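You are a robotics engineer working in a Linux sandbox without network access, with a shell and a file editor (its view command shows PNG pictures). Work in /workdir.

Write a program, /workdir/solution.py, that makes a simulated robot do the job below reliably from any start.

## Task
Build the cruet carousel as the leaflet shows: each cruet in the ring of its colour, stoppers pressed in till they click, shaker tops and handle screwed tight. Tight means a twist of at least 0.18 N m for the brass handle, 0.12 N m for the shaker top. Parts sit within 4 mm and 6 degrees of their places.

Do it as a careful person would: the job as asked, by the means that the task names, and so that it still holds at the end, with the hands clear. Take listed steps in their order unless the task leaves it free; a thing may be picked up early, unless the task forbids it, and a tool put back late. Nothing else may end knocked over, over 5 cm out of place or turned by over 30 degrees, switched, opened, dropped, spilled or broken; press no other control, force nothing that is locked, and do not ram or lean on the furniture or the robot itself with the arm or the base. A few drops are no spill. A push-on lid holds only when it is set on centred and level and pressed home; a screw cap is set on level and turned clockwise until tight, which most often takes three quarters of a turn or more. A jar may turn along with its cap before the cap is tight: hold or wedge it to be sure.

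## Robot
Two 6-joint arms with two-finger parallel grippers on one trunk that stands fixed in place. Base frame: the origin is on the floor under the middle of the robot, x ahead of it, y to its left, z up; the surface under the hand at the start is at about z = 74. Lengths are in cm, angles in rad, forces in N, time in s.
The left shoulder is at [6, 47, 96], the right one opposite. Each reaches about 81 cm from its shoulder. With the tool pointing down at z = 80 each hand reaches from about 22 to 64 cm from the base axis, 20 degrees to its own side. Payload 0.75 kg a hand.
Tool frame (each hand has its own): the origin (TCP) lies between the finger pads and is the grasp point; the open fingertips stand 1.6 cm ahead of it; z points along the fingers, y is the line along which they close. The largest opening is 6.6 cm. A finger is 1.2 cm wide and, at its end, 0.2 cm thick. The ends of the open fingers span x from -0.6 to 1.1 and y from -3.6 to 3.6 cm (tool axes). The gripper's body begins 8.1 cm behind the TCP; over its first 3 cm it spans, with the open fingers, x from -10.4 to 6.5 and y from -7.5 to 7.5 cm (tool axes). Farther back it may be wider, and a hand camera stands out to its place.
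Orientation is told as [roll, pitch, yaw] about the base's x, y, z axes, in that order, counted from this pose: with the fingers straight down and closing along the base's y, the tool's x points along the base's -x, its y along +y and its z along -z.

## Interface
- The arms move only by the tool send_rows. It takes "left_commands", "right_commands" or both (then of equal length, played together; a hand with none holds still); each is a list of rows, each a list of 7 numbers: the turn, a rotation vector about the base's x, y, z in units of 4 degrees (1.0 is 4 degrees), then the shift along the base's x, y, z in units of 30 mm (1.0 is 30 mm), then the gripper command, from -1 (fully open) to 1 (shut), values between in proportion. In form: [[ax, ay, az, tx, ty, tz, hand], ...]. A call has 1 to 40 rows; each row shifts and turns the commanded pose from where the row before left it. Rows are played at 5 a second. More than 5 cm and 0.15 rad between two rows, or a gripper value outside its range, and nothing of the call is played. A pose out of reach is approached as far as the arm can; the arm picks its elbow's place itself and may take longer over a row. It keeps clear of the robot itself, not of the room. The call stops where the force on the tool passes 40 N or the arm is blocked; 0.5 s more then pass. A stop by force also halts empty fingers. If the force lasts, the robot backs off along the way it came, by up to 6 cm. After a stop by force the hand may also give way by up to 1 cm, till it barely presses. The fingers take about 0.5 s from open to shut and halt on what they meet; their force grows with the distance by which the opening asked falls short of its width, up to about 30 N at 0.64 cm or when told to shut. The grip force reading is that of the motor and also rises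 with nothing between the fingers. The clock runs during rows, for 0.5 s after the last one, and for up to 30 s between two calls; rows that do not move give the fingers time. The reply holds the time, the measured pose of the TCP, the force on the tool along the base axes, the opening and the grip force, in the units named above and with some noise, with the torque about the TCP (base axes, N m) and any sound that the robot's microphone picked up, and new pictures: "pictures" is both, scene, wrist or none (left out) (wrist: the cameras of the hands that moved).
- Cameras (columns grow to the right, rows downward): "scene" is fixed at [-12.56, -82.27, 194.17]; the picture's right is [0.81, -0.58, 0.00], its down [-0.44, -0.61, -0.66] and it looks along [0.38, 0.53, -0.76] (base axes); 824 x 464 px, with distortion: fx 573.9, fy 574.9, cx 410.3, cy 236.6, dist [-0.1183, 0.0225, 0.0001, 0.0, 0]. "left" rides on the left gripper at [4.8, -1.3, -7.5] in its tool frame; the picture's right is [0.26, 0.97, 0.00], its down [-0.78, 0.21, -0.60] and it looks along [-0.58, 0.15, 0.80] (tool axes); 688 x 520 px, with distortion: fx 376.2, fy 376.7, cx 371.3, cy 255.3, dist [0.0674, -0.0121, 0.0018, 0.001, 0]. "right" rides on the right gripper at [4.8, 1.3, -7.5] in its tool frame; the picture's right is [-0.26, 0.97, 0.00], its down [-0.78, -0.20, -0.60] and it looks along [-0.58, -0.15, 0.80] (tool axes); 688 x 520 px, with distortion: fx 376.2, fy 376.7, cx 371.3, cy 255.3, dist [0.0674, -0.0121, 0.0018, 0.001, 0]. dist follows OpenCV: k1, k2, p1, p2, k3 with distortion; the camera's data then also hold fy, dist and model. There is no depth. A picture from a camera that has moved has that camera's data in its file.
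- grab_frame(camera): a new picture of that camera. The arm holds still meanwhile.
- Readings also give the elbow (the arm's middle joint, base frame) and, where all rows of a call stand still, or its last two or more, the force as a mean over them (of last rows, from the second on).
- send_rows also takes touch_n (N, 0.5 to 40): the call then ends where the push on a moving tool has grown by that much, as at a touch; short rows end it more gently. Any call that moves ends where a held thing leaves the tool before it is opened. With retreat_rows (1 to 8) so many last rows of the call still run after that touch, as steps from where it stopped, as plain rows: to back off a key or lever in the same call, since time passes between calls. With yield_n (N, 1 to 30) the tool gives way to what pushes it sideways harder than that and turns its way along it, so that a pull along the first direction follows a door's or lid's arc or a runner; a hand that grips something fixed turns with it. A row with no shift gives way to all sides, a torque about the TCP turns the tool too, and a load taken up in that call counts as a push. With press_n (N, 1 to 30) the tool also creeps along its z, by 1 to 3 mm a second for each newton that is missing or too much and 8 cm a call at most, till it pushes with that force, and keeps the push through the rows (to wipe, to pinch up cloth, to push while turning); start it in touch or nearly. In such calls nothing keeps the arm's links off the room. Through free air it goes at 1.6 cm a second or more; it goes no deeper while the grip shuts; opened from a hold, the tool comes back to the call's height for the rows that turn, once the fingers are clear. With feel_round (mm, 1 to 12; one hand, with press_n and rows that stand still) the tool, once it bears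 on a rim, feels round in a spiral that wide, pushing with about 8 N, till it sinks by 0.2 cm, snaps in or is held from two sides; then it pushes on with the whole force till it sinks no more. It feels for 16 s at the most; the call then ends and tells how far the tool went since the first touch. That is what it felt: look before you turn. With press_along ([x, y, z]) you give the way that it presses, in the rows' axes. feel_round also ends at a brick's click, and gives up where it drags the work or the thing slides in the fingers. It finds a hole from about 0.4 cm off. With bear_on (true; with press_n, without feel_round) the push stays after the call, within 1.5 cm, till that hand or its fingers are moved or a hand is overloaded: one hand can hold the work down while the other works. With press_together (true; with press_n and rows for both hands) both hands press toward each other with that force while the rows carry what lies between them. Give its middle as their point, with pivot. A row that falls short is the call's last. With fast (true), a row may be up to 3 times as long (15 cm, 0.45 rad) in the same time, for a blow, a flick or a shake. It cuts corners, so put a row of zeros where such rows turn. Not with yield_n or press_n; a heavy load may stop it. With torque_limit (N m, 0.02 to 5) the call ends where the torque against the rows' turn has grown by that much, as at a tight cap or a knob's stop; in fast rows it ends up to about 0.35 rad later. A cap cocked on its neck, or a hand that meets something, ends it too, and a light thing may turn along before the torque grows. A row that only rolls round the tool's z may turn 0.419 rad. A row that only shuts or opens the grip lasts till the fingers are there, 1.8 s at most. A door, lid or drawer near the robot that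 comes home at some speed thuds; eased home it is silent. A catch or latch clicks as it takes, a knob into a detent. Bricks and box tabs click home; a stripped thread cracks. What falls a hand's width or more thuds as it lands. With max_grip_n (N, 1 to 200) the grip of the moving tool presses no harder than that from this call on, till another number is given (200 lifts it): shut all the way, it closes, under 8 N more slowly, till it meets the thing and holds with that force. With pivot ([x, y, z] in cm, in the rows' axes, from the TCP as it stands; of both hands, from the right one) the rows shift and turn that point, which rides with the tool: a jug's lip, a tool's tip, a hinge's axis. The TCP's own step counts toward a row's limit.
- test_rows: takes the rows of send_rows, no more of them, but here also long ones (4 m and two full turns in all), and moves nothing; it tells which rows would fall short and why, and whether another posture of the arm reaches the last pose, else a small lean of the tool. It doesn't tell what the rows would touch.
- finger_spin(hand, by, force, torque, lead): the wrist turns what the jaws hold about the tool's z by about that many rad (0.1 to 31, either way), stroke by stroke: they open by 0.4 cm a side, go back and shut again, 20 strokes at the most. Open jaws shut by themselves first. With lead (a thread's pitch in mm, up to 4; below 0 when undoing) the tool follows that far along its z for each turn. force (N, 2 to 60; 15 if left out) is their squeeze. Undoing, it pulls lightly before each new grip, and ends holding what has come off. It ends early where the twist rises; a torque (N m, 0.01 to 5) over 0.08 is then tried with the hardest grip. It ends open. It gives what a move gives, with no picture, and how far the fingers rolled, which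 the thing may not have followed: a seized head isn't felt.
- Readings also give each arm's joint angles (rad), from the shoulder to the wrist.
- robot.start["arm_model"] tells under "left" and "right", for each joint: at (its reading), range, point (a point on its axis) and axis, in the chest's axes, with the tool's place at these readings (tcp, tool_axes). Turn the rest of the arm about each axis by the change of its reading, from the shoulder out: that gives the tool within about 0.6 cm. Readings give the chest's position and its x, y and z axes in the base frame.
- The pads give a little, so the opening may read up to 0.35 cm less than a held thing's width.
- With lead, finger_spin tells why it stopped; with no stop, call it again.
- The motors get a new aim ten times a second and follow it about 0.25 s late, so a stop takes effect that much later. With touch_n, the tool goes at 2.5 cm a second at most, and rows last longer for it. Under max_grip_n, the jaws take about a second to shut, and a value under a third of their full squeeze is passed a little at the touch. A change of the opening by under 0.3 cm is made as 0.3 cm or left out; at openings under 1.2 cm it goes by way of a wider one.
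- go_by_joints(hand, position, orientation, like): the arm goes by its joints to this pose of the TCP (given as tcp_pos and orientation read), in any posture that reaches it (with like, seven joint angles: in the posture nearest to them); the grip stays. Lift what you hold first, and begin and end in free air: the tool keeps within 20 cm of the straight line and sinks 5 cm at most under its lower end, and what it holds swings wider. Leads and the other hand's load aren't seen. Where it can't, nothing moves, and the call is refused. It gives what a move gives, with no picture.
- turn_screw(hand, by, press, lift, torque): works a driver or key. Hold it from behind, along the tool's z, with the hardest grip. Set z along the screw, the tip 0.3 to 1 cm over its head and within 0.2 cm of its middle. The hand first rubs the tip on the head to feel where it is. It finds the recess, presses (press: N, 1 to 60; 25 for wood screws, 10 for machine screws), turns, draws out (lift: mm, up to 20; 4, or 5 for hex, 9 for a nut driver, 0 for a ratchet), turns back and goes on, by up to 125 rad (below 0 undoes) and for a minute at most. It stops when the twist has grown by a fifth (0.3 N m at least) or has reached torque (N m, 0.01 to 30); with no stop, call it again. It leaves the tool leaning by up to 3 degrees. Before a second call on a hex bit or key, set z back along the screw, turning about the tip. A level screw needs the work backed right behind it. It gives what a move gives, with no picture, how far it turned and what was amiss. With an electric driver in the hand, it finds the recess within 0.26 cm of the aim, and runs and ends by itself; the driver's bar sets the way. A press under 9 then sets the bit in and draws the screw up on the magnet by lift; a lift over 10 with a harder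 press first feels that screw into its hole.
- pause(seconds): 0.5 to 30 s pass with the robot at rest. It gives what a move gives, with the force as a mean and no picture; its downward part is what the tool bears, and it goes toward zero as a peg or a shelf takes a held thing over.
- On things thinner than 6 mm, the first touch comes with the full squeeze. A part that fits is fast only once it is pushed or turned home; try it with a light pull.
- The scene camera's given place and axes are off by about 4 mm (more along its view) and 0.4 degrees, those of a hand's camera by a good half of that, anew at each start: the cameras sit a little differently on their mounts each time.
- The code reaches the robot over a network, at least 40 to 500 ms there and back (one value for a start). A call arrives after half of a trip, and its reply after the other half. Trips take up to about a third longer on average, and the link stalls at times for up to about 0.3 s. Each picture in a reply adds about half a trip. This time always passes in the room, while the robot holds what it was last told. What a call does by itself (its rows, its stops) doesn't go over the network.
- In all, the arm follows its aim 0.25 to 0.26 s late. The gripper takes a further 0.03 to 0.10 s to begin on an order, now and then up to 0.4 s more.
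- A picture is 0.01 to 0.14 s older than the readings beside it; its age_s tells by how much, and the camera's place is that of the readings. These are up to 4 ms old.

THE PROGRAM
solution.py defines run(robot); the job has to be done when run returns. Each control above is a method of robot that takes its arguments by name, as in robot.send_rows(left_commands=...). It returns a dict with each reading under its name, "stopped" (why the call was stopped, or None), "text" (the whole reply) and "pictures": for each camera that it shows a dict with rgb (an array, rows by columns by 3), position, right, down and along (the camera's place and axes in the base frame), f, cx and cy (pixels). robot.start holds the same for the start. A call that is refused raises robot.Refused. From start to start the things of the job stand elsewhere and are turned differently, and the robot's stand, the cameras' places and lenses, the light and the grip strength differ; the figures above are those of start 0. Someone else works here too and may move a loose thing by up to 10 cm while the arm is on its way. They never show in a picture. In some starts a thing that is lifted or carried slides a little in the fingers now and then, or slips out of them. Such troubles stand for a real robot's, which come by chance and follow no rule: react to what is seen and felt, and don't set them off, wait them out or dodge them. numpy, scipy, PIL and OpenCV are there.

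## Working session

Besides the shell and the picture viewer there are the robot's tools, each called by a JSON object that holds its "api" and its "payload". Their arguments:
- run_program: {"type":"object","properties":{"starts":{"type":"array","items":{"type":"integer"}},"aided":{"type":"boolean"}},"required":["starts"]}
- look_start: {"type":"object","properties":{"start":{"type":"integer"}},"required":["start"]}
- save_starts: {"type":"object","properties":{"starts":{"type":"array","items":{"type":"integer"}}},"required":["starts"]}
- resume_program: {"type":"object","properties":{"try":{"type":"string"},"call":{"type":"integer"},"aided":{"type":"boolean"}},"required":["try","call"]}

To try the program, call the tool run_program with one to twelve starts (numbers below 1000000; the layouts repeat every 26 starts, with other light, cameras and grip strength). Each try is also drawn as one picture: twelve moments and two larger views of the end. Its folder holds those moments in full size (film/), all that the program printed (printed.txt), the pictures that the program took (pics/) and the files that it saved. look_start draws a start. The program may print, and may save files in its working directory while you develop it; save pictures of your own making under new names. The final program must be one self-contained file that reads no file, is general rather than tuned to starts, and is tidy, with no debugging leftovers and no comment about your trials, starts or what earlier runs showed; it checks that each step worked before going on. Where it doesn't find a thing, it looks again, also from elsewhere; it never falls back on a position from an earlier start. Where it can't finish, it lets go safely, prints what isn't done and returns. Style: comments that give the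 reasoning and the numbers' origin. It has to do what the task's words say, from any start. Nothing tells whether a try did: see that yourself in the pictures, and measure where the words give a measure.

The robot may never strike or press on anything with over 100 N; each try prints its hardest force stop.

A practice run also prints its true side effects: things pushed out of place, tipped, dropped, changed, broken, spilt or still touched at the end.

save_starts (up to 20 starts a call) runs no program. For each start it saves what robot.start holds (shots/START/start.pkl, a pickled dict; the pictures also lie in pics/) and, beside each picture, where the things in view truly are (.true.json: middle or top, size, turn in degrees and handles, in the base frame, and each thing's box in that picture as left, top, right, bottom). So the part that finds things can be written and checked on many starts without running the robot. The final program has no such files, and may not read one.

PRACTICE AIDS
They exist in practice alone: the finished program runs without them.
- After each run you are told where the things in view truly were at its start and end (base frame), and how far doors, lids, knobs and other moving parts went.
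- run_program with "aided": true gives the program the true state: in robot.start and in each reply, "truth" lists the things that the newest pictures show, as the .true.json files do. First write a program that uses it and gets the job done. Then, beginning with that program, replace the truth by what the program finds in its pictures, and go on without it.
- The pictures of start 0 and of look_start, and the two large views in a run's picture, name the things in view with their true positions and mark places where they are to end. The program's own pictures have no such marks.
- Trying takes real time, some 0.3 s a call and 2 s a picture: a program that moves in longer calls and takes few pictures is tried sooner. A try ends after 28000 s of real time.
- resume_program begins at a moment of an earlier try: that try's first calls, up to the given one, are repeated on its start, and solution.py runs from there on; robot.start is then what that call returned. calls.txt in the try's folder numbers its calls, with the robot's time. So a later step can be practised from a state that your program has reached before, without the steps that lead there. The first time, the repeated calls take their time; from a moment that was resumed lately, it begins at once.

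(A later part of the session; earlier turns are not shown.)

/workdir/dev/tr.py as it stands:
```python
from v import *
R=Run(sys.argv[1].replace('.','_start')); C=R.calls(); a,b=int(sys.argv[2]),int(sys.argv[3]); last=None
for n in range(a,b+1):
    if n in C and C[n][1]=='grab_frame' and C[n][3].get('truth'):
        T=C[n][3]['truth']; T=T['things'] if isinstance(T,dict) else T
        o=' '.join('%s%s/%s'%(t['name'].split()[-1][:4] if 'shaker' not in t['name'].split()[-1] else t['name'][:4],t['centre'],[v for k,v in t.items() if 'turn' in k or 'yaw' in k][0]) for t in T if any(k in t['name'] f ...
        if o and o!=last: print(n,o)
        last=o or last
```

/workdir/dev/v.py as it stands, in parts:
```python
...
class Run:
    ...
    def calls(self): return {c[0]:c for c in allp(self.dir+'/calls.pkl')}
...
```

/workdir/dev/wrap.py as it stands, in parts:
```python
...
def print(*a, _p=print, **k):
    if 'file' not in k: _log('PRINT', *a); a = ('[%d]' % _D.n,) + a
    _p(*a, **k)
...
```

```bash
cd /workdir/dev; W=150 ./lg 031.11 239 282; echo; W=150 ./lg 031.5 384 400
```

```text
 239 465.5 .bear L miss [4.4 1.9 0.8] F [ 3.7 -5.6 10.3] n 24 f 5 w 3.28 tw -0.012
 239 465.5 .turn turned 8.40 surplus 0.00 loose True
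 242 469.3 >hold_shaker top[37.27 1.41 83.4 ]
 242 469.3 >present top[37.27 1.41 83.4 ]
 242 469.3 >spin 0.00 0.22
 244 479.4 >bend_over R [ 52. -38. 99.]/1.43
 245 482.6 .bend_over R miss [-0.3 1. -3. ] F [ 0.1 -0.7 3.7] q [ 0.2 0.08 2.4 -0.05 -0.75 0.04]
 247 488.8 .push R miss [ 3.2 -1.8 1.5] F [-2.2 -2.7 4.6] z 82.20
 248 490.4 .push R miss [-1.5 0.7 -0.2] F [-2.8 -3.8 4. ] z 81.70
 249 492.1 .shut w 3.81 grip 32.8
 250 492.1 HOLD R miss [-1.1 1. 0.1] F [-1.5 -3.5 3.7] q [ 0.98 0.82 1.93 -0.12 -1.03 0.08]
 250 492.1 >screw_stroke top[37.45 1.46 83.28]
 250 492.1 <screw_stroke stroke(1.63 l top -1.80 [37.43 1.51 85.69]/0.10) 
 250 492.1 >hover_over L top[37.45 1.46 83.28] [27] 4.32
 250 492.1 .watch none
 252 496.8 fit foot 0.49 plat 0.37 pepp 0.29 salt 0.05 top 0.20 [-0.3 -0.2 0.1]
 252 496.8 fit top 0.24 [ 0.3 -0. 0.3]
 252 496.8 .measure top False off [ 0.3 -0. 0.9] tilt 0.9
 252 496.8 <hover_over [-0.2 0.28 0. ] 
 253 498.4 .push L miss [ 1.8 -0.5 0.4] F [ 7.2 -7.3 1.1] z 86.19
 254 499.6 .push L miss [-0.5 -0.1 1.1] F [ 1.8 -2.3 2.1] z 85.69
 255 501.3 .shut w 3.28 grip 33.0
 256 503.0 .bear L miss [-2.2 -0.8 -0. ] F [-3.6 2.3 6.8] n 1 f 5 w 3.28 tw 0.024
 257 505.0 .bear L miss [-1.8 -0.8 -0.2] F [-5.9 4.6 5.5] n 2 f 5 w 3.28 tw -0.025
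 258 506.9 .bear L miss [-1.7 -1. 0.1] F [-6.6 4.2 6.8] n 2 f 5 w 3.28 tw -0.016
 259 509.0 .bear L miss [-1.7 -0.9 -0. ] F [-6.2 4.8 6.2] n 2 f 5 w 3.28 tw -0.026
 260 510.9 .bear L miss [-1.3 -0.8 -0. ] F [-1.8 0. 7.1] n 2 f 5 w 3.28 tw 0.079
 261 512.9 .bear L miss [-0.6 -0.3 -0.3] F [-5.4 5. 5.6] n 2 f 5 w 3.25 tw 0.198
 262 514.6 .bear L miss [-0.5 -0.3 -0.4] F [-6.9 6.8 5.8] n 1 f 5 w 3.25 tw 0.197
 263 516.4 .bear L miss [-0.3 -0.5 -0.5] F [-6.6 7.2 6.7] n 1 f 5 w 3.25 tw 0.183
 264 518.2 .bear L miss [-0.1 -0.3 -0.5] F [-8. 6.4 5.8] n 1 f 5 w 3.25 tw 0.334
 265 519.9 .bear L miss [ 0.2 0.6 -0.5] F [-4.9 4.7 4.4] n 1 f 5 w 3.28 tw 0.395
 266 521.7 .bear L miss [ 1.7 0.8 -0.6] F [-7. 6.8 6.8] n 1 f 5 w 3.28 tw 0.253
 267 523.5 .bear L miss [ 2.4 1.7 -0.6] F [-5.1 5.5 4.9] n 1 f 5 w 3.25 tw 0.179
 268 525.2 .bear L miss [ 2.7 2. -0.4] F [-6.1 6.4 4.4] n 1 f 5 w 3.22 tw 0.277
 269 527.1 .bear L miss [ 3.6 2.6 -0.4] F [-5.8 6.4 4. ] n 1 f 5 w 3.19 tw 0.198
 270 529.2 !! stopped in row 5 (left hand): the held thing left the tool; the commanded pose is now the measured one
 270 529.2 .bear L miss [12.7 8.1 -2.2] F [ 1.5 -1.4 1.6] n 1 f 5 w 0.00 tw 0.042
 270 529.2 .turn turned 10.08 surplus 0.82 loose True
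 273 533.3 >screw_stroke top[37.26 1.74 83.28]
 273 533.3 <screw_stroke stroke(1.64 l top -1.80 [37.24 1.79 85.69]/0.10) 
 273 533.3 >hover_over L top[37.26 1.74 83.28] [27] 4.32
 273 533.3 .watch none
 275 538.9 fit foot 0.45 plat 0.40 pepp 0.23 salt 0.00 top 0.17 [0. 0.4 0.5]
 275 538.9 fit top 0.23 [-0.4 0.1 0.3]
 275 538.9 .measure top False off [-0.4 0.1 -0.3] tilt 0.3
 275 538.9 <hover_over [-0.19 0.44 -0.04] 
 276 541.0 .push L miss [0.5 0.2 0.2] F [ 7.3 -10.6 -0.9] z 88.15
 277 543.1 .push L miss [1.2 1.9 5.3] F [0.4 0.8 2.9] z 86.15
 278 544.9 .push L miss [0.4 1. 5. ] F [-2.2 5.2 7.9] z 85.65
 279 546.0 .push L miss [ 2.1 -0.3 4.7] F [-7.2 12.3 12.4] z 85.65
 280 547.3 .shut w 0.00 grip 26.1
 280 547.3 PRINT Looking again, since the fingers missed the top.
 280 547.3 == STEP 12 check cpu 60 MB 295 min 12.8

 384 735.0 .bear R miss [-2.2 0.4 -1.2] F [4.2 6.7 2.7] n 2 f 5 w 3.25 tw 0.088
 385 737.1 .bear R miss [-4.6 -0.1 -0.9] F [-4.8 -7.1 2.3] n 2 f 5 w 3.25 tw 0.119
 386 738.7 .bear R miss [-5. -0.4 -0.9] F [-3.6 -5.1 0.5] n 1 f 5 w 3.25 tw 0.226
 386 738.7 .turn turned 9.80 surplus 0.07 loose True
 389 742.1 >screw_stroke top[36.11 3.03 83.24]/2deg
 389 742.1 <screw_stroke stroke(0.66 r top -1.50 [36.31 2.81 85.72]/0.30) 
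 389 742.1 >hover_over R top[36.11 3.03 83.24]/2deg [22] 4.32
 389 742.1 .watch none
 391 747.2 fit foot 0.00 plat 0.18 pepp 0.00 salt 0.33 top 0.00 top 0.45 [-0.6 0.3 -0.2]
 391 747.2 fit foot 0.00 plat 0.24 pepp 0.00 salt 0.32 top 0.00 top 0.47 [-0.6 -0.2 0.1]
 391 747.2 PRINT Looking again, since the carousel is not where it was.
 391 747.2 == STEP 15 check cpu 64 MB 287 min 18.0
 393 749.8 >withdraw L
 398 762.9 >bend_over L [33. 40. 97.]/0.00
 399 765.9 .bend_over L miss [-4.1 1.9 -9.3] F [ 0.5 0.3 -4.3] q [ 0.27 -0.21 2.13 -0.03 1.18 0.28]
```

```bash
cd /workdir/dev; export PYTHONPATH=.:$PYTHONPATH; python - <<'E'
from v import *
R=Run('031_start11'); C=R.calls()
for n in range(268,281): r=C[n][3]; print(n,C[n][1],r['left_grip_width'],r['left_tcp_pos'],r['right_grip_width'],r['right_tcp_pos'],r['right_wrist_force'])
E
python tr.py 031.11 236 308 pepper platter; python v.py 0 031.11:252,031.11:275,031.5:391,031.11:304
```

```text
268 send_rows 3.22 [37.46, 1.84, 86.19] 3.81 [35.86, 1.77, 81.21] [-0.4, 0.4, 0.1]
269 send_rows 3.19 [37.54, 1.89, 86.18] 3.81 [35.82, 1.81, 81.21] [0.3, 0.9, 0.3]
270 send_rows 0.0 [38.44, 2.44, 85.97] 3.81 [35.49, 2.07, 81.32] [0.1, 0.5, 0.3]
271 send_rows 0.0 [38.45, 2.44, 85.97] 3.81 [35.5, 2.08, 81.32] [0.7, -0.3, 0.8]
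272 send_rows 2.41 [38.45, 2.44, 85.97] 3.81 [35.5, 2.08, 81.32] [0.2, 0.0, -0.3]
273 send_rows 2.41 [38.37, 2.6, 87.87] 3.81 [35.5, 2.08, 81.32] [0.6, 1.0, -0.2]
274 send_rows 4.31 [37.06, 1.67, 88.58] 3.81 [35.5, 2.08, 81.32] [0.6, -0.4, -0.6]
250 plat[43.1, 4.3, 79.2]/-170.0 pepp[36.9, 1.0, 81.3]/-127.0
252 plat[43.1, 4.3, 79.2]/-170.0 pepp[36.9, 1.1, 81.3]/-127.0
275 plat[43.1, 4.3, 79.2]/-174.0 pepp[36.5, 1.5, 81.4]/-127.0
291 plat[43.1, 4.3, 79.2]/-173.0 pepp[36.7, 1.4, 81.3]/-128.0
302 plat[43.1, 4.3, 79.2]/-175.0 pepp[36.6, 1.5, 81.3]/-129.0
304 plat[43.1, 4.3, 79.2]/-175.0 pepp[36.6, 1.6, 81.3]/-129.0Traceback (most recent call last):
  File "<stdin>", line 3, in <module>
KeyError: 'left_grip_width'
Traceback (most recent call last):
  File "/workdir/dev/v.py", line 37, in <module>
    name,ns=a.split(':'); R=Run(name.replace('.','_start'))
    ^^^^^^^
ValueError: too many values to unpack (expected 2)
```

View /workdir/v/a.png

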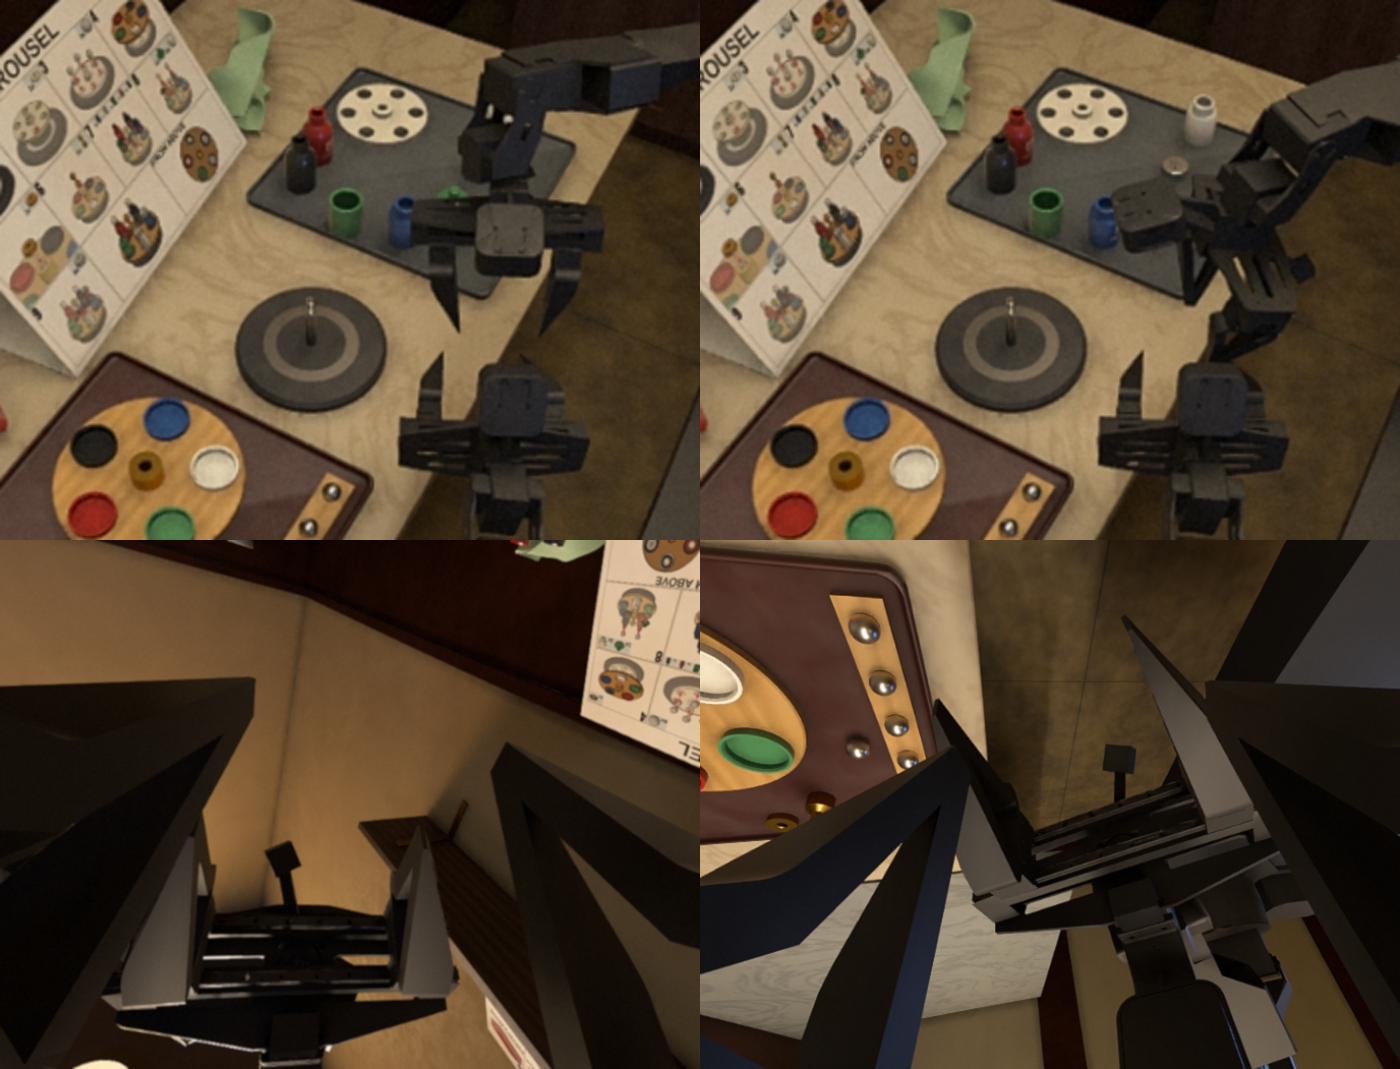

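```bash
cd /workdir/dev; export PYTHONPATH=.:$PYTHONPATH; sed -n 30,44p v.py; python v.py 160 031.11:252,275,304 031.5:391
```

```text
        f=glob.glob(f'{self.dir}/st/s_{step}_*.pkl')[0]
        class U(pickle.Unpickler):
            def persistent_load(s,i): return getattr(lib,i[1]) if i[0]=='class' else None if i[0]=='robot' else KINDS[i[1]]
        return U(open(f,'rb')).load()[2]
if __name__=='__main__':
    ims=[]; half=float(sys.argv[1])
    for a in sys.argv[2:]:
        name,ns=a.split(':'); R=Run(name.replace('.','_start'))
        for n in map(int,ns.split(',')):
            V,T,L=R.snap(n)
            for v in V[:2]:
                for things in ((),T):
                    im=zoom(v,L[0].middle(),half,320,things) if half else (overlay(v,T) if things else None)
                    if im is not None: cv2.putText(im,f'{name}:{v.n}{v.h[0]}',(3,12),0,.45,(0,255,255),1); ims.append(im)
    cv2.imwrite('/workdir/v/a.png',mont(ims,4 if half else 2))
```

View /workdir/v/a.png

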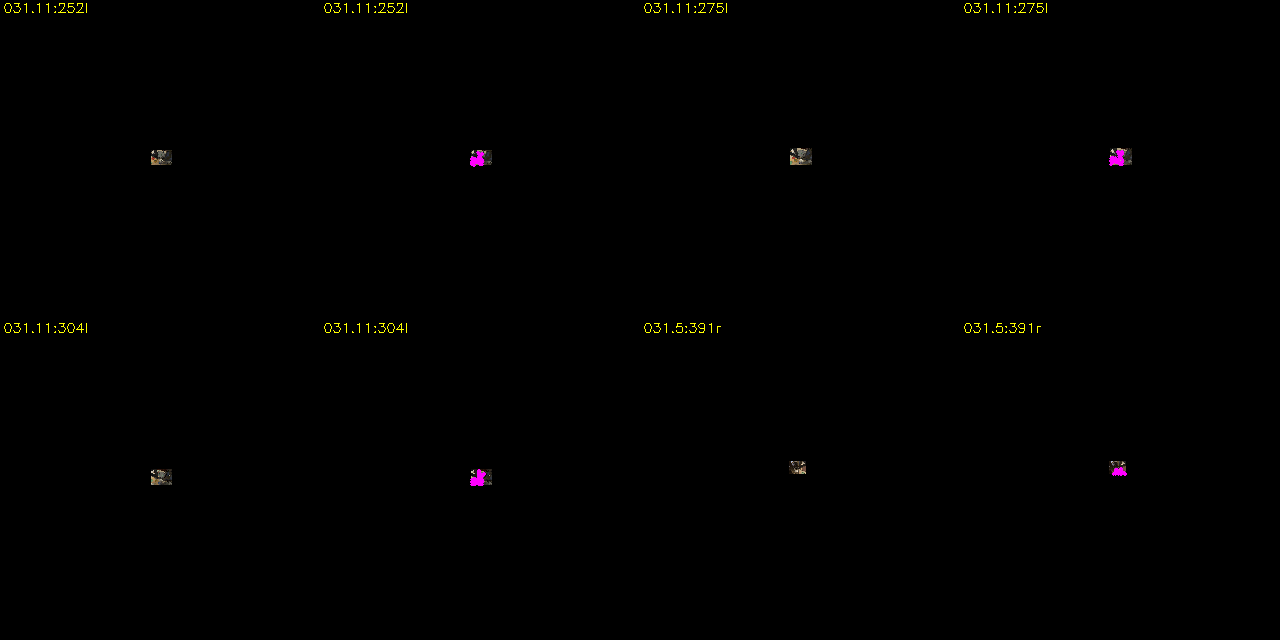

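```bash
cd /workdir/dev; export PYTHONPATH=.:$PYTHONPATH; python v.py 0 031.11:252,275,304 031.5:391
```

```text
(no output)
```

View /workdir/v/a.png

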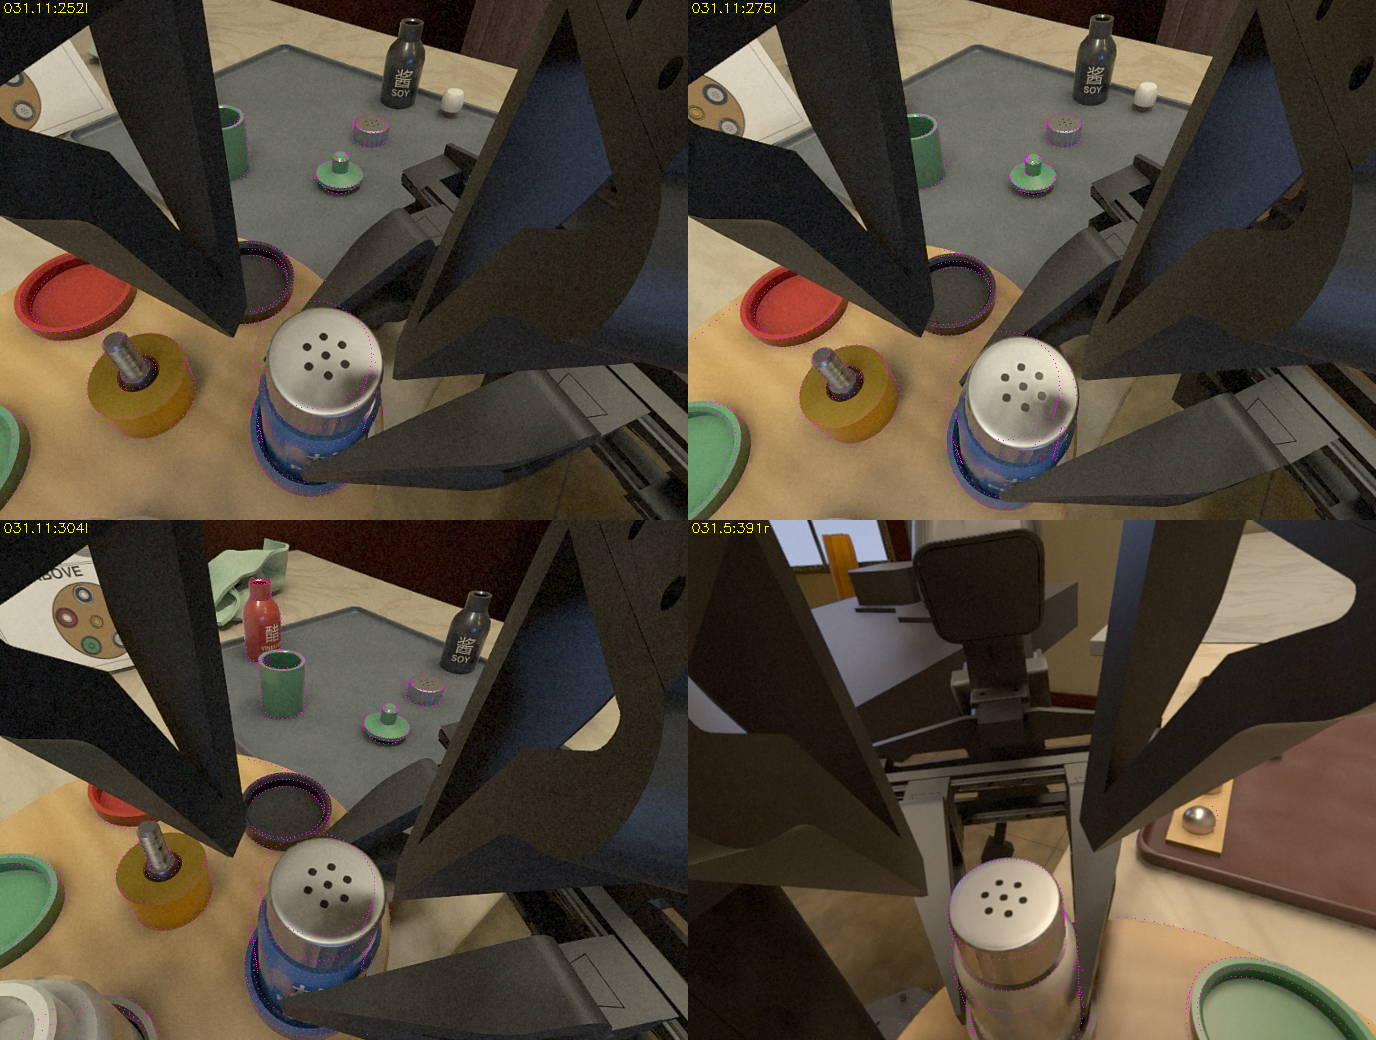

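```bash
cd /workdir/dev; W=150 ./lg 031.0 205 236 | grep -E "bear|measure|shut|fit|stroke"; echo; W=150 ./lg 031.9 30 60 | tail -22; echo;  W=150 ./lg 031.14 190 215 | head -40
```

```text
 207 362.3 .shut w 3.28 grip 30.0
 209 372.9 .bear R miss [-1.6 -2.5 -0.4] F [-1.8 -3.8 -0.3] n 42 f 0 w 3.25 tw -0.050
 214 377.5 fit foot 0.30 plat 0.36 pepp 0.25 salt 0.25 top 0.16 [-0.1 -0.2 -0. ]
 214 377.5 >screw_stroke top[33.1 -1.52 83.7 ]
 214 377.5 <screw_stroke stroke(3.20 r top -5.20 [33.05 -1.54 86.05]/0.00) 
 219 398.7 fit foot 0.39 plat 0.40 pepp 0.31 salt 0.24 top 0.20 [-0.6 0. 0.1]
 219 398.7 fit top 0.23 [-0.2 -0.8 -0.1]
 219 398.7 .measure top False off [-0.2 -0.8 4.5] tilt 3.1
 221 402.4 .shut w 3.22 grip 30.2
 223 414.0 .bear R miss [2. 3.3 1.2] F [ 3.4 5.4 13.8] n 38 f 5 w 3.16 tw 0.035
 226 417.6 >screw_stroke top[33.09 -1.57 83.75]
 226 417.6 <screw_stroke stroke(3.20 r top -5.20 [33.04 -1.6 86.1 ]/0.00) 
 230 429.1 fit foot 0.32 plat 0.41 pepp 0.24 salt 0.25 top 0.22 [0. 0. 0.2]
 230 429.1 fit top 0.28 [ 0.5 -0.5 0.5]
 230 429.1 .measure top True off [ 0.5 -0.5 0.3] tilt 1.8
 234 436.4 .shut w 3.56 grip 29.8
 235 442.9 .bear R miss [-8.5 3.5 1.3] F [1.7 4.4 9.2] n 24 f 5 w 3.53 tw 0.089

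 52 100.3 >spot v handle 1
 52 100.3 <spot [handle[56.16 30.61 74.5 ]] 
 52 100.3 >spot v lid 1
 52 100.3 <spot [lid[ 52.75 -33.68 74.5 ]] 
 52 100.3 >spot v top 2
 52 100.3 <spot [top[ 52.67 -40.26 74.5 ] top[ 44.64 -35.03 74.5 ]] 
 52 100.3 >spot v collar 1
 52 100.3 <spot [collar[61.07 34.09 74.5 ]] 
 52 100.3 >spot v stopper 2
 52 100.3 <spot [stopper[ 49.95 -27.27 74.5 ] stopper[ 45.15 -29.64 74.5 ]] 
 52 100.3 >spot v ball 6
 52 100.3 <spot [6] 
 52 100.3 .take_stock foot[57.23 -5.23 74. ] cage[ 68.17 -44.14 74.5 ] platter[63.09 17.73 74.5 ] chilli[ 62.64 -23.51 74.5 ] salt[ 52.85 -48.5 
 52 100.3 <take_stock None cpu 25
 52 100.3 == STEP 1 place the foot cpu 25 MB 271 min 2.9
 52 100.3 >drag [47.76 -4.5 74. ]
 52 100.3 >hover_over R foot[57.23 -5.23 74. ] [[57.35 -5.11 77.85]/0.45 [47.88 -4.38 77.85]/0.45] 2.80
 53 112.4 .watch L[54.31 8.97 88.63]/0.55
 56 116.0 fit foot 0.07 [-0.1 -0. 0. ]
 56 116.0 fit foot 0.07 [0.1 0.1 0. ]
 56 116.0 PRINT Looking again, since the carousel is not where it was.
 56 116.0 == STEP 2 check cpu 26 MB 278 min 3.1

 191 387.1 .approach R miss [1.5 2. 2. ] F [0.8 0.8 3.2] z 87.37
 193 387.1 fit foot 0.29 plat 0.34 pepp 0.17 salt 0.15 [0.3 0.2 0.4]
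 193 387.1 fit top 0.43 foot 0.28 plat 0.41 pepp 0.28 salt 0.15 [-0. -0.7 0.5] [0.3 0.2 0. ] [ 0.3 0. -0.5]
 193 387.1 .look True hold [ 0.53 -0.05 1.73] tilt 1.2 w 3.22
 194 390.8 .approach R miss [-0.2 0.4 0.9] F [1.3 0.7 3.3] z 86.63
 195 392.1 .push R miss [0.7 1.1 3.2] F [ 3.4 2.6 10.2] z 85.78
 196 393.3 .push R miss [1.9 2.2 7.9] F [ 1.8 2.5 14.6] z 85.20
 201 398.5 fit foot 0.30 plat 0.28 pepp 0.21 salt 0.15 top 0.21 [-0.1 0.2 0.1]
 201 398.5 fit top 0.24 [-0.4 -0.3 1.2]
 201 398.5 .measure top False off [-0.4 -0.3 6.2] tilt 1.9
 201 398.5 >miss top[ 41.23 -10.39 83.86]/2deg
 201 398.5 PRINT Looking again, since the top does not show in its seat.
 201 398.5 == STEP 11 check cpu 71 MB 302 min 9.8
 213 421.9 fit foot 0.48 plat 0.33 pepp 0.20 salt 0.16 [ 0.1 -0.3 0.2]
 213 421.9 fit pepp 0.24 [-0.6 -0.6 -0.2]
 213 421.9 .measure pepper False off [-0.6 -0.6 -0. ] tilt 0.7
 213 421.9 >miss pepper[ 41.22 -10.37 78.59]
 213 421.9 fit salt 0.17 [ 0.2 -0.5 -1. ]
 213 421.9 .measure salt False off [ 0.2 -0.5 -2. ] tilt 0.9
 213 421.9 >miss salt[36.04 -4.35 78.37]
 213 421.9 fit salt 0.21 [-0. -0.6 -1.2]
 213 421.9 .measure salt False off [-0. -0.6 -1.8] tilt 1.1
 213 421.9 fit pepp 0.23 [ 0. -0.4 -0.1]
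 213 421.9 .measure pepper False off [ 0. -0.4 -0.3] tilt 0.0
 213 421.9 == STEP 12 mount a salt cpu 72 MB 302 min 10.2
```

```bash
cd /workdir/dev; export PYTHONPATH=.:$PYTHONPATH; python - <<'E'
import glob,re,collections,numpy as np
for pat in('02[89]_','031_'):
    S=collections.defaultdict(list); F=collections.Counter()
    for f in glob.glob(f'/workdir/runs/{pat}*/log.txt'):
        L=open(f).read().splitlines()
        for a,b in zip(L,L[1:]):
            m=re.search(r'\.measure (\w+) (\w+)',b); k=re.search(r'fit \w+ (\S+)',a)
            if m and k: S[m.group(1)].append(float(k.group(1))); F[m.group(1)]+=m.group(2)=='False'
    for k,v in S.items(): print(pat,k,len(v),'false',F[k],np.percentile(v,[0,5,25,50,90]).round(2))
E
python v.py 5 031.14:201,213 031.20:280
```

```text
02[89]_ cage 21 false 1 [0.11 0.59 0.71 0.73 0.78]
02[89]_ ball 246 false 6 [-0.02  0.67  0.84  0.93  1.04]
02[89]_ platter 20 false 0 [0.4  0.41 0.46 0.51 0.59]
02[89]_ collar 23 false 4 [0.14 0.15 0.62 0.68 0.74]
02[89]_ handle 289 false 0 [0.48 0.53 0.58 0.6  0.64]
02[89]_ pepper 33 false 3 [0.17 0.19 0.48 0.5  0.53]
02[89]_ salt 51 false 0 [0.45 0.48 0.52 0.54 0.59]
02[89]_ chilli 20 false 0 [0.52 0.52 0.56 0.6  0.68]
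02[89]_ soy 27 false 0 [0.39 0.44 0.49 0.51 0.58]
02[89]_ vinegar 20 false 1 [0.22 0.47 0.52 0.56 0.62]
02[89]_ lid 78 false 0 [0.41 0.53 0.58 0.62 0.66]
02[89]_ stopper 74 false 0 [0.57 0.64 0.68 0.7  0.75]
02[89]_ top 282 false 29 [0.09 0.15 0.55 0.61 0.68]
031_ cage 8 false 0 [0.64 0.66 0.73 0.76 0.8 ]
031_ platter 8 false 0 [0.4  0.4  0.43 0.5  0.64]
031_ salt 23 false 10 [0.17 0.21 0.23 0.3  0.53]
031_ pepper 10 false 3 [0.23 0.23 0.25 0.41 0.5 ]
031_ top 58 false 15 [0.18 0.21 0.28 0.4  0.71]
```

View /workdir/v/a.png

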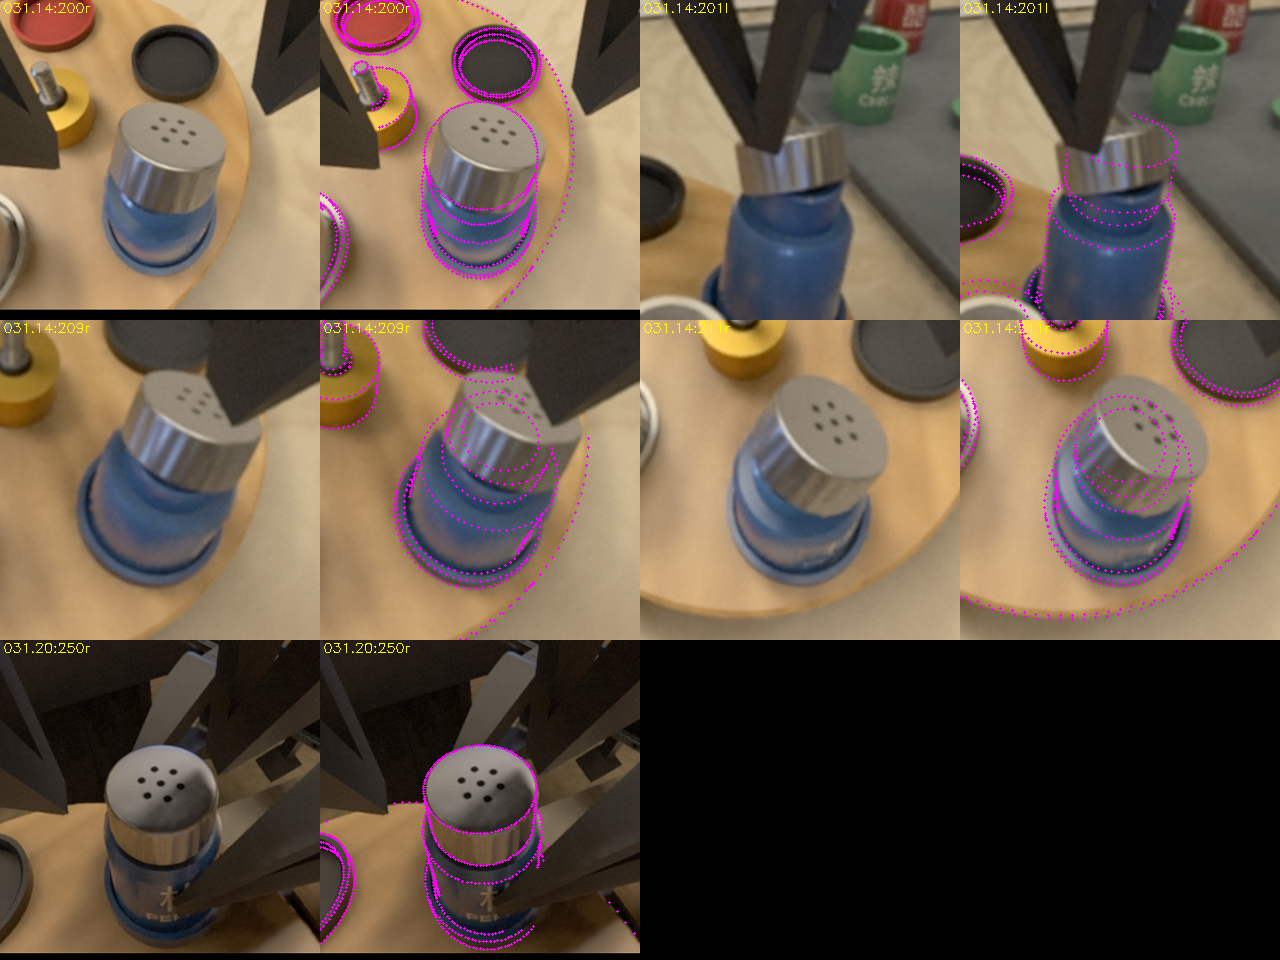

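```bash
cd /workdir/dev; export PYTHONPATH=.:$PYTHONPATH; grep PRINT ../runs/02[89]_*/log.txt | grep -v "is built" | sed -E 's/.*runs\/(.*)\/log.txt: *([0-9]+) .*PRINT (Looking again, since)?/\1 \2/' | cut -c1-110 | awk '{k=$1; $1=""; a[k]=a[k] " |" $0} END {for (k in a) print k, a[k]}' | sort | cut -c1-420; sed -n '/^def scan/,/^def best_twist/p;/^def best_twist/,/^$/p' ../src/*.py | head -70
```

```text
028_start10  | 286 the fingers missed the collar. | 306 there is no clear grip for the collar. | 316 there is no clear grip for the collar. | 326 there is no clear grip for the collar. | 336 there is no clear grip for the collar. | 346 there is no clear grip for the collar. | 356 there is no clear grip for the collar. | 366 there is no clear grip for the collar. | 366wrapper stop
028_start13  | 553 the vinegar slipped out of the hand. | 916 the top does not get tight.
028_start14  | 127 the ball slipped out of the hand. | 906 the top does not get tight. | 1076 the top does not get tight. | 1108wrapper stop
028_start15  | 56 the carousel is not where it was.
028_start16  | 490 the pepper slipped out of the hand. | 847 the top does not get tight.
028_start23  | 308 the collar slipped out of the hand.
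029_start29  | 636 there is no clear grip for the stopper. | 648 there is no clear grip for the stopper. | 658 there is no clear grip for the stopper. | 668 there is no clear grip for the stopper. | 678 there is no clear grip for the stopper. | 688 there is no clear grip for the stopper. | 698 there is no clear grip for the stopper. | 698wrapper stop
029_start30  | 84 the cage slipped out of the hand. | 837 the top does not get tight.
029_start31  | 396 stopped in row 7 (right hand): the force on the tool passed its limit at 40 N (the readings ar | 400 stopped in row 6 (right hand): the force on the tool passed its limit at 40 N (the readings ar | 404 stopped in row 5 (right hand): the force on the tool passed its limit at 40 N (the readings ar | 408 stopped in row 5 (right hand): the force on the tool passed its limit at 40 N (the readings ar | 4
029_start35  | 300 the collar slipped out of the hand.
029_start36  | 265 the fingers missed the collar. | 715 the fingers missed the pepper.
029_start37  | 730 the fingers missed the top. | 824 the fingers missed the top. | 842 the fingers missed the top. | 860 the fingers missed the top. | 879 the fingers missed the top. | 897 the fingers missed the top. | 915 the fingers missed the top. | 915wrapper stop
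029_start45  | 231 the ball does not show in its seat. | 949 the fingers missed the top. | 969 the fingers missed the top. | 990 the fingers missed the top. | 1011 the fingers missed the top. | 1033 the fingers missed the top. | 1054 the fingers missed the top. | 1054wrapper stop
029_start52  | 808 the fingers missed the top. | 831 the fingers missed the top. | 854 the fingers missed the top. | 877 the fingers missed the top. | 900 the fingers missed the top. | 923 the fingers missed the top. | 946 the fingers missed the top. | 946wrapper stop
def best_twist(things, twists, views, others):
    """Of many small motions about the first thing's origin the one that matches best, and how well (0..1)."""
    origin, others = things[0].pose.p, list(dict.fromkeys([*things, *others]))
    turns = Rotation.from_rotvec(twists[:, 3:]).as_matrix()
    score, count = np.zeros(len(twists)), 1
    for view in views:
        points, normals = (np.concatenate(part) for part in zip(*[thing.outline(view, others, 8.0) for thing in things]))
        if len(points):
            pixels = view.project((points - origin) @ turns.transpose(0, 2, 1) + origin + twists[:, None, :3])
            across, along = (np.sum((np.sqrt(view.sample(pixels + d) + 15) - np.sqrt(view.sample(pixels - d) + 15)) ** 2, axis=-1)
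                             for d in (1.3 * normals, normals[:, ::-1] * [1.3, -1.3]))
            score, count = score + (across / (across + 3 * along + 0.3)).sum(axis=1), count + len(points)
    # Chance moves the score by a quarter of the count's root; a motion has to gain more than that.
    size = np.linalg.norm(twists, axis=1)
    best = np.argmax(score - 0.6 * math.sqrt(count) * np.sqrt(size / size.max()))
    return twists[best], score[best] / (count + 10)

def scan(things, twists, views, others=()):
    """Moves things by the best of these twists.

    This finds the right edges where fit, which goes to the nearest ones, would settle on wrong ones.
    """
    twist, origin = best_twist(things, twists, views, others)[0], things[0].pose.p
    for thing in things:
        thing.pose = Pose(origin + twist[:3], turn(twist[3:])) @ thing.pose.shifted(-origin)


TABLE = 74.0  # from the robot's description
TRAY = 74.5  # the trays' floors are 5 mm thick
POCKET_CIRCLE, RING_CIRCLE = 4.6, 6.8


def _one(*args, **kwargs):
    return [(Shape(*args, **kwargs), np.zeros(3))]


def _around(shape, radius, count):
    return [(shape, radius * heading(2 * math.pi * k / count)) for k in range(count)]


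# The kit's parts (cm), measured by fitting these sections to close views from several sides.
_SHAKER = _one([(0, 0), (1.82, 0), (2.0, 0.25), (2.0, 4.23), (1.4, 4.66), (1.4, 6.0), (1.03, 6.0), (1.03, 4.6),
                (0, 4.6)], rims=[1, 3, 4, 5, 6])
_BOTTLE = _one([(0, 0), (1.8, 0), (2.0, 0.27), (1.98, 4.88), (1.08, 6.27), (1.08, 7.62), (0.65, 7.62), (0.65, 6.2),
                (0, 6.2)], rims=[1, 4, 5, 6])
KINDS = {
    "foot": _one([(0, 0), (8.5, 0), (8.5, 1.0), (8.02, 1.55), (5.32, 1.55), (3.89, 1.55), (0.6, 1.55), (0.6, 6.7),
                  (0.5, 6.88), (0.4, 6.88), (0.4, 9.0), (0.28, 9.15), (0, 9.15)], rims=[1, 2, 3, 4, 5, 6, 8, 11]),
    "cage": _one([(0.65, 0), (6.1, 0), (6.1, 1.0), (1.4, 1.0), (1.4, 1.87), (0.65, 1.87)])
    + _around(Shape([(1.06, 0), (1.2, 0), (1.2, 1.0), (1.06, 1.0)], rims=[3], limbs=False, solid=False),
              POCKET_CIRCLE, 6),
    "ball": [(Sphere(1.0), np.zeros(3))],
    "platter": _one([(0.65, 0), (9.8, 0), (9.8, 0.87), (9.65, 1.0), (1.69, 1.0), (1.69, 3.22), (0.68, 3.22)],
                    rims=[1, 2, 4, 5, 6])
    + _around(Shape([(0, 1.0), (2.42, 1.0), (2.42, 1.8), (2.32, 1.8), (2.13, 1.58), (2.13, 1.03), (0, 1.03)],
                    rims=[1, 2, 4, 5]), RING_CIRCLE, 5),
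    "collar": _one([(0.45, 0), (1.4, 0), (1.4, 0.8), (0.52, 0.8)]),
    "handle": _one([(0, 0), (1.26, 0), (1.26, 1.59), (0.55, 2.09), (0.55, 4.3), (1.27, 4.61), (1.27, 5.81),
                    (0.78, 6.33), (0, 6.33)]),
    "pepper": _SHAKER,
    "salt": _SHAKER,
    "chilli": _one([(0, 0), (1.85, 0), (2.0, 0.22), (2.0, 4.8), (1.64, 4.8), (1.64, 0.8), (0, 0.8)], rims=[1, 3, 4]),
    "vinegar": _BOTTLE,
    "soy": _BOTTLE,
    "lid": _one([(0, 0), (1.5, 0), (1.5, 0.68), (2.0, 0.68), (2.0, 0.98), (0.69, 1.42), (0.69, 2.58), (0.5, 2.8),
                 (0, 2.8)]),
    "stopper": _one([(0, 0), (0.5, 0), (0.63, 0.15), (0.63, 0.9), (1.1, 0.9), (1.1, 2.2), (0.8, 2.58), (0, 2.58)],
                    rims=[1, 4, 6]),
    "top": _one([(1.43, 0), (1.66, 0), (1.66, 1.56), (0, 1.56), (0, 1.38), (1.43, 1.38)]),
}
```

```bash
cd /workdir; cat src/f_find.py | sed -n 1,140p
```

```text
def calibrate(views, chains, tracks, things=(), rounds=12):
    """Finds both arms' reading errors from the feature tracks and, once found, the parts' edges.

    The features tie the views together; the parts, which stand at known heights, fix the rest.
    Returns the share of the features that fit.
    """
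    prior, each = np.tile(Chain.SPREAD, len(chains)) ** -2.0, len(Chain.SPREAD)
    for k in range(rounds):
        H, g, follow, share = feature_equations(views, chains, tracks, 1.5 if things else max(1.5, 40 * 0.6 ** k))
        H, g = H + np.diag(prior), g + prior * np.concatenate([chain.errors for chain in chains])
        solutions = []
        for thing in things:
            rows = [np.zeros((0, len(g) + 4))]
            for view in views:
                J, offset, weight, points = edge_equations(thing, view, things, max(2.0, 6.0 - 1.5 * k))
                by_error = np.zeros((len(J), len(g)))
                first = each * chains.index(view.chain)
                by_camera = -np.c_[J[:, :3], np.cross(points - view.pose.p, J[:, :3])]
                by_error[:, first:first + each] = by_camera @ view.by_errors()
                # Neighbouring edge points err alike: a part counts for some 40 of them in a view.
                weight = weight * 40.0 / (40.0 + weight.sum()) / 0.5 ** 2
                rows.append(np.c_[J[:, [0, 1, 5]], by_error, -offset] * np.sqrt(weight)[:, None])
            A = np.concatenate(rows)
            N = A.T @ A
            solved = np.linalg.solve(N[:3, :3] + np.diag([1.0, 1.0, 100.0]), N[:3, 3:])
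            N = N[3:, 3:] - N[3:, :3] @ solved
            H, g = H + N[:-1, :-1], g + N[:-1, -1]
            solutions.append(solved)
        step = -np.linalg.solve(H, g)
        follow(step)
        for thing, solved in zip(things, solutions):
            x, y, spin = -solved @ np.r_[step, 1.0]
            thing.pose = thing.pose.moved(np.array([x, y, 0, 0, 0, spin]))
        for i, chain in enumerate(chains):
            chain.errors += step[each * i:each * i + each]
        for view in views:
            view.update()
    return share


class Chart:
    """A patch of the table as the views show it from above, level by level."""

    def __init__(self, views, low, high, cell=0.1):
        self.views, self.cell = views, cell
        self.xs, self.ys = (np.arange(a, b, cell) for a, b in zip(low, high))
        self.fields = {}

    def points(self, z, stride=1):
        x, y = np.meshgrid(self.xs[::stride], self.ys[::stride], indexing="ij")
        return np.stack([x, y, np.full(x.shape, z)], axis=-1)

    def from_above(self, view, z):
        """A view redrawn on the level z: (slices of the chart, colours, weights); None if it shows none of it."""
        coarse = self.points(z, 8)
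        pixels = view.project(coarse).astype(np.float32)
        rise = view.pose.p - coarse
        far = np.linalg.norm(rise, axis=-1)
        # Far and slanting parts of a view are too coarse to count.
        weight = view.clear_at(pixels) * np.clip(2.5 * (rise[..., 2] / far - 0.35), 0, 1) * np.clip((50 - far) / 20, 0, 1)
        i, j = np.nonzero(weight)
        if len(i) < 4 or i.min() == i.max() or j.min() == j.max():
            return None
        part = np.s_[i.min():i.max() + 1, j.min():j.max() + 1]
        size = (8 * (j.max() - j.min()), 8 * (i.max() - i.min()))
        fine = [cv2.warpAffine(a[part].astype(np.float32), np.diag([8.0, 8.0, 1.0])[:2], size) for a in (pixels, weight)]
        return (np.s_[8 * i.min():8 * i.max(), 8 * j.min():8 * j.max()],
                cv2.remap(view.smooth, fine[0], None, cv2.INTER_LINEAR).astype(np.float32), fine[1] * view.clear_at(fine[0]))

    def field(self, z):
        """The mean direction of edges on a level: cosine and sine of twice their normal's angle, by their strength.

        Edges that truly lie on the level agree between the views; all others average out.
        """
        z = round(z, 1)
        if z not in self.fields:
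            total = np.zeros((3, len(self.xs), len(self.ys)), np.float32)
            for view in self.views:
                drawn = self.from_above(view, z)
                if drawn:
                    part, colours, weight = drawn
                    root = np.sqrt(colours + 15.0)  # as in edge_strength
                    gx, gy = (cv2.Sobel(root, cv2.CV_32F, *order) for order in ((0, 1), (1, 0)))
                    xx, yy, xy = (np.einsum("ijk,ijk->ij", a, b) for a, b in ((gx, gx), (gy, gy), (gx, gy)))
                    total[:, part[0], part[1]] += weight * np.array([xx - yy, 2 * xy, xx + yy + 1.5]) / (xx + yy + 1.5)
            self.fields[z] = (total[:2] / (total[2] + 0.15)).astype(np.float16)
        return self.fields[z]

    def match(self, points, tangents):
        """How well edges through these points, with x and y counted from each place of the chart, show (up to 1)."""
        n = int(np.abs(points[:, :2]).max() / self.cell) + 3
        cells = np.round(points[:, :2] / self.cell).astype(int) + n
        twice = 2 * np.arctan2(tangents[:, 0], -tangents[:, 1])
        score = np.zeros((len(self.xs), len(self.ys)), np.float32)
        for z in np.unique(points[:, 2].round(1)):
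            own = points[:, 2].round(1) == z
            for field, part in zip(self.field(z), (np.cos, np.sin)):
                kernel = np.zeros((2 * n + 1, 2 * n + 1), np.float32)
                np.add.at(kernel, tuple(cells[own].T), part(twice[own]) / len(points))
                score += cv2.filter2D(field.astype(np.float32), -1, cv2.GaussianBlur(kernel, (0, 0), 0.7),
                                      borderType=cv2.BORDER_CONSTANT)
        return score

    def glints(self, z):
        """How far small white spots on a level stand out from their surroundings, as a share of white."""
        total = np.zeros((2, len(self.xs), len(self.ys)), np.float32)
        disc = cv2.getStructuringElement(cv2.MORPH_ELLIPSE, (int(1.1 / self.cell),) * 2)
        for view in self.views:
            drawn = self.from_above(view, z)
            if drawn:
                part, colours, weight = drawn
                spots = cv2.morphologyEx((colours / view.chain.white).min(axis=2).astype(np.float32), cv2.MORPH_TOPHAT, disc)
                total[:, part[0], part[1]] += weight * np.array([spots, np.ones_like(spots)])
        return total[0] / (total[1] + 0.15)

    def peaks(self, score, count):
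        """The cells of the highest scores that lie at least 1.2 cm apart."""
        cells, score, n = [], score.copy(), int(1.2 / self.cell)
        for _ in range(count):
            i, j = np.unravel_index(score.argmax(), score.shape)
            cells.append((i, j))
            score[max(i - n, 0):i + n + 1, max(j - n, 0):j + n + 1] = -1
        return cells


# The circles (radius, height) by which each kind is first spotted from above.
MARKS = {
    "foot": [(5.32, 1.55), (3.89, 1.55), (8.5, 1.0)],
    "cage": [(6.1, 1.0), (0.65, 1.87)],
    "platter": [(9.8, 0.95), (1.69, 3.22)],
    "collar": [(1.4, 0.8), (0.5, 0.8)],
    "handle": [(0.78, 6.33), (1.27, 5.81)],
    "pepper": [(1.4, 6.0), (1.03, 6.0)],
    "salt": [(1.4, 6.0), (1.03, 6.0)],
    "chilli": [(2.0, 4.8), (1.64, 4.8)],
    "vinegar": [(1.08, 7.62), (0.65, 7.62)],
    "soy": [(1.08, 7.62), (0.65, 7.62)],
    "lid": [(2.0, 0.98)],
```

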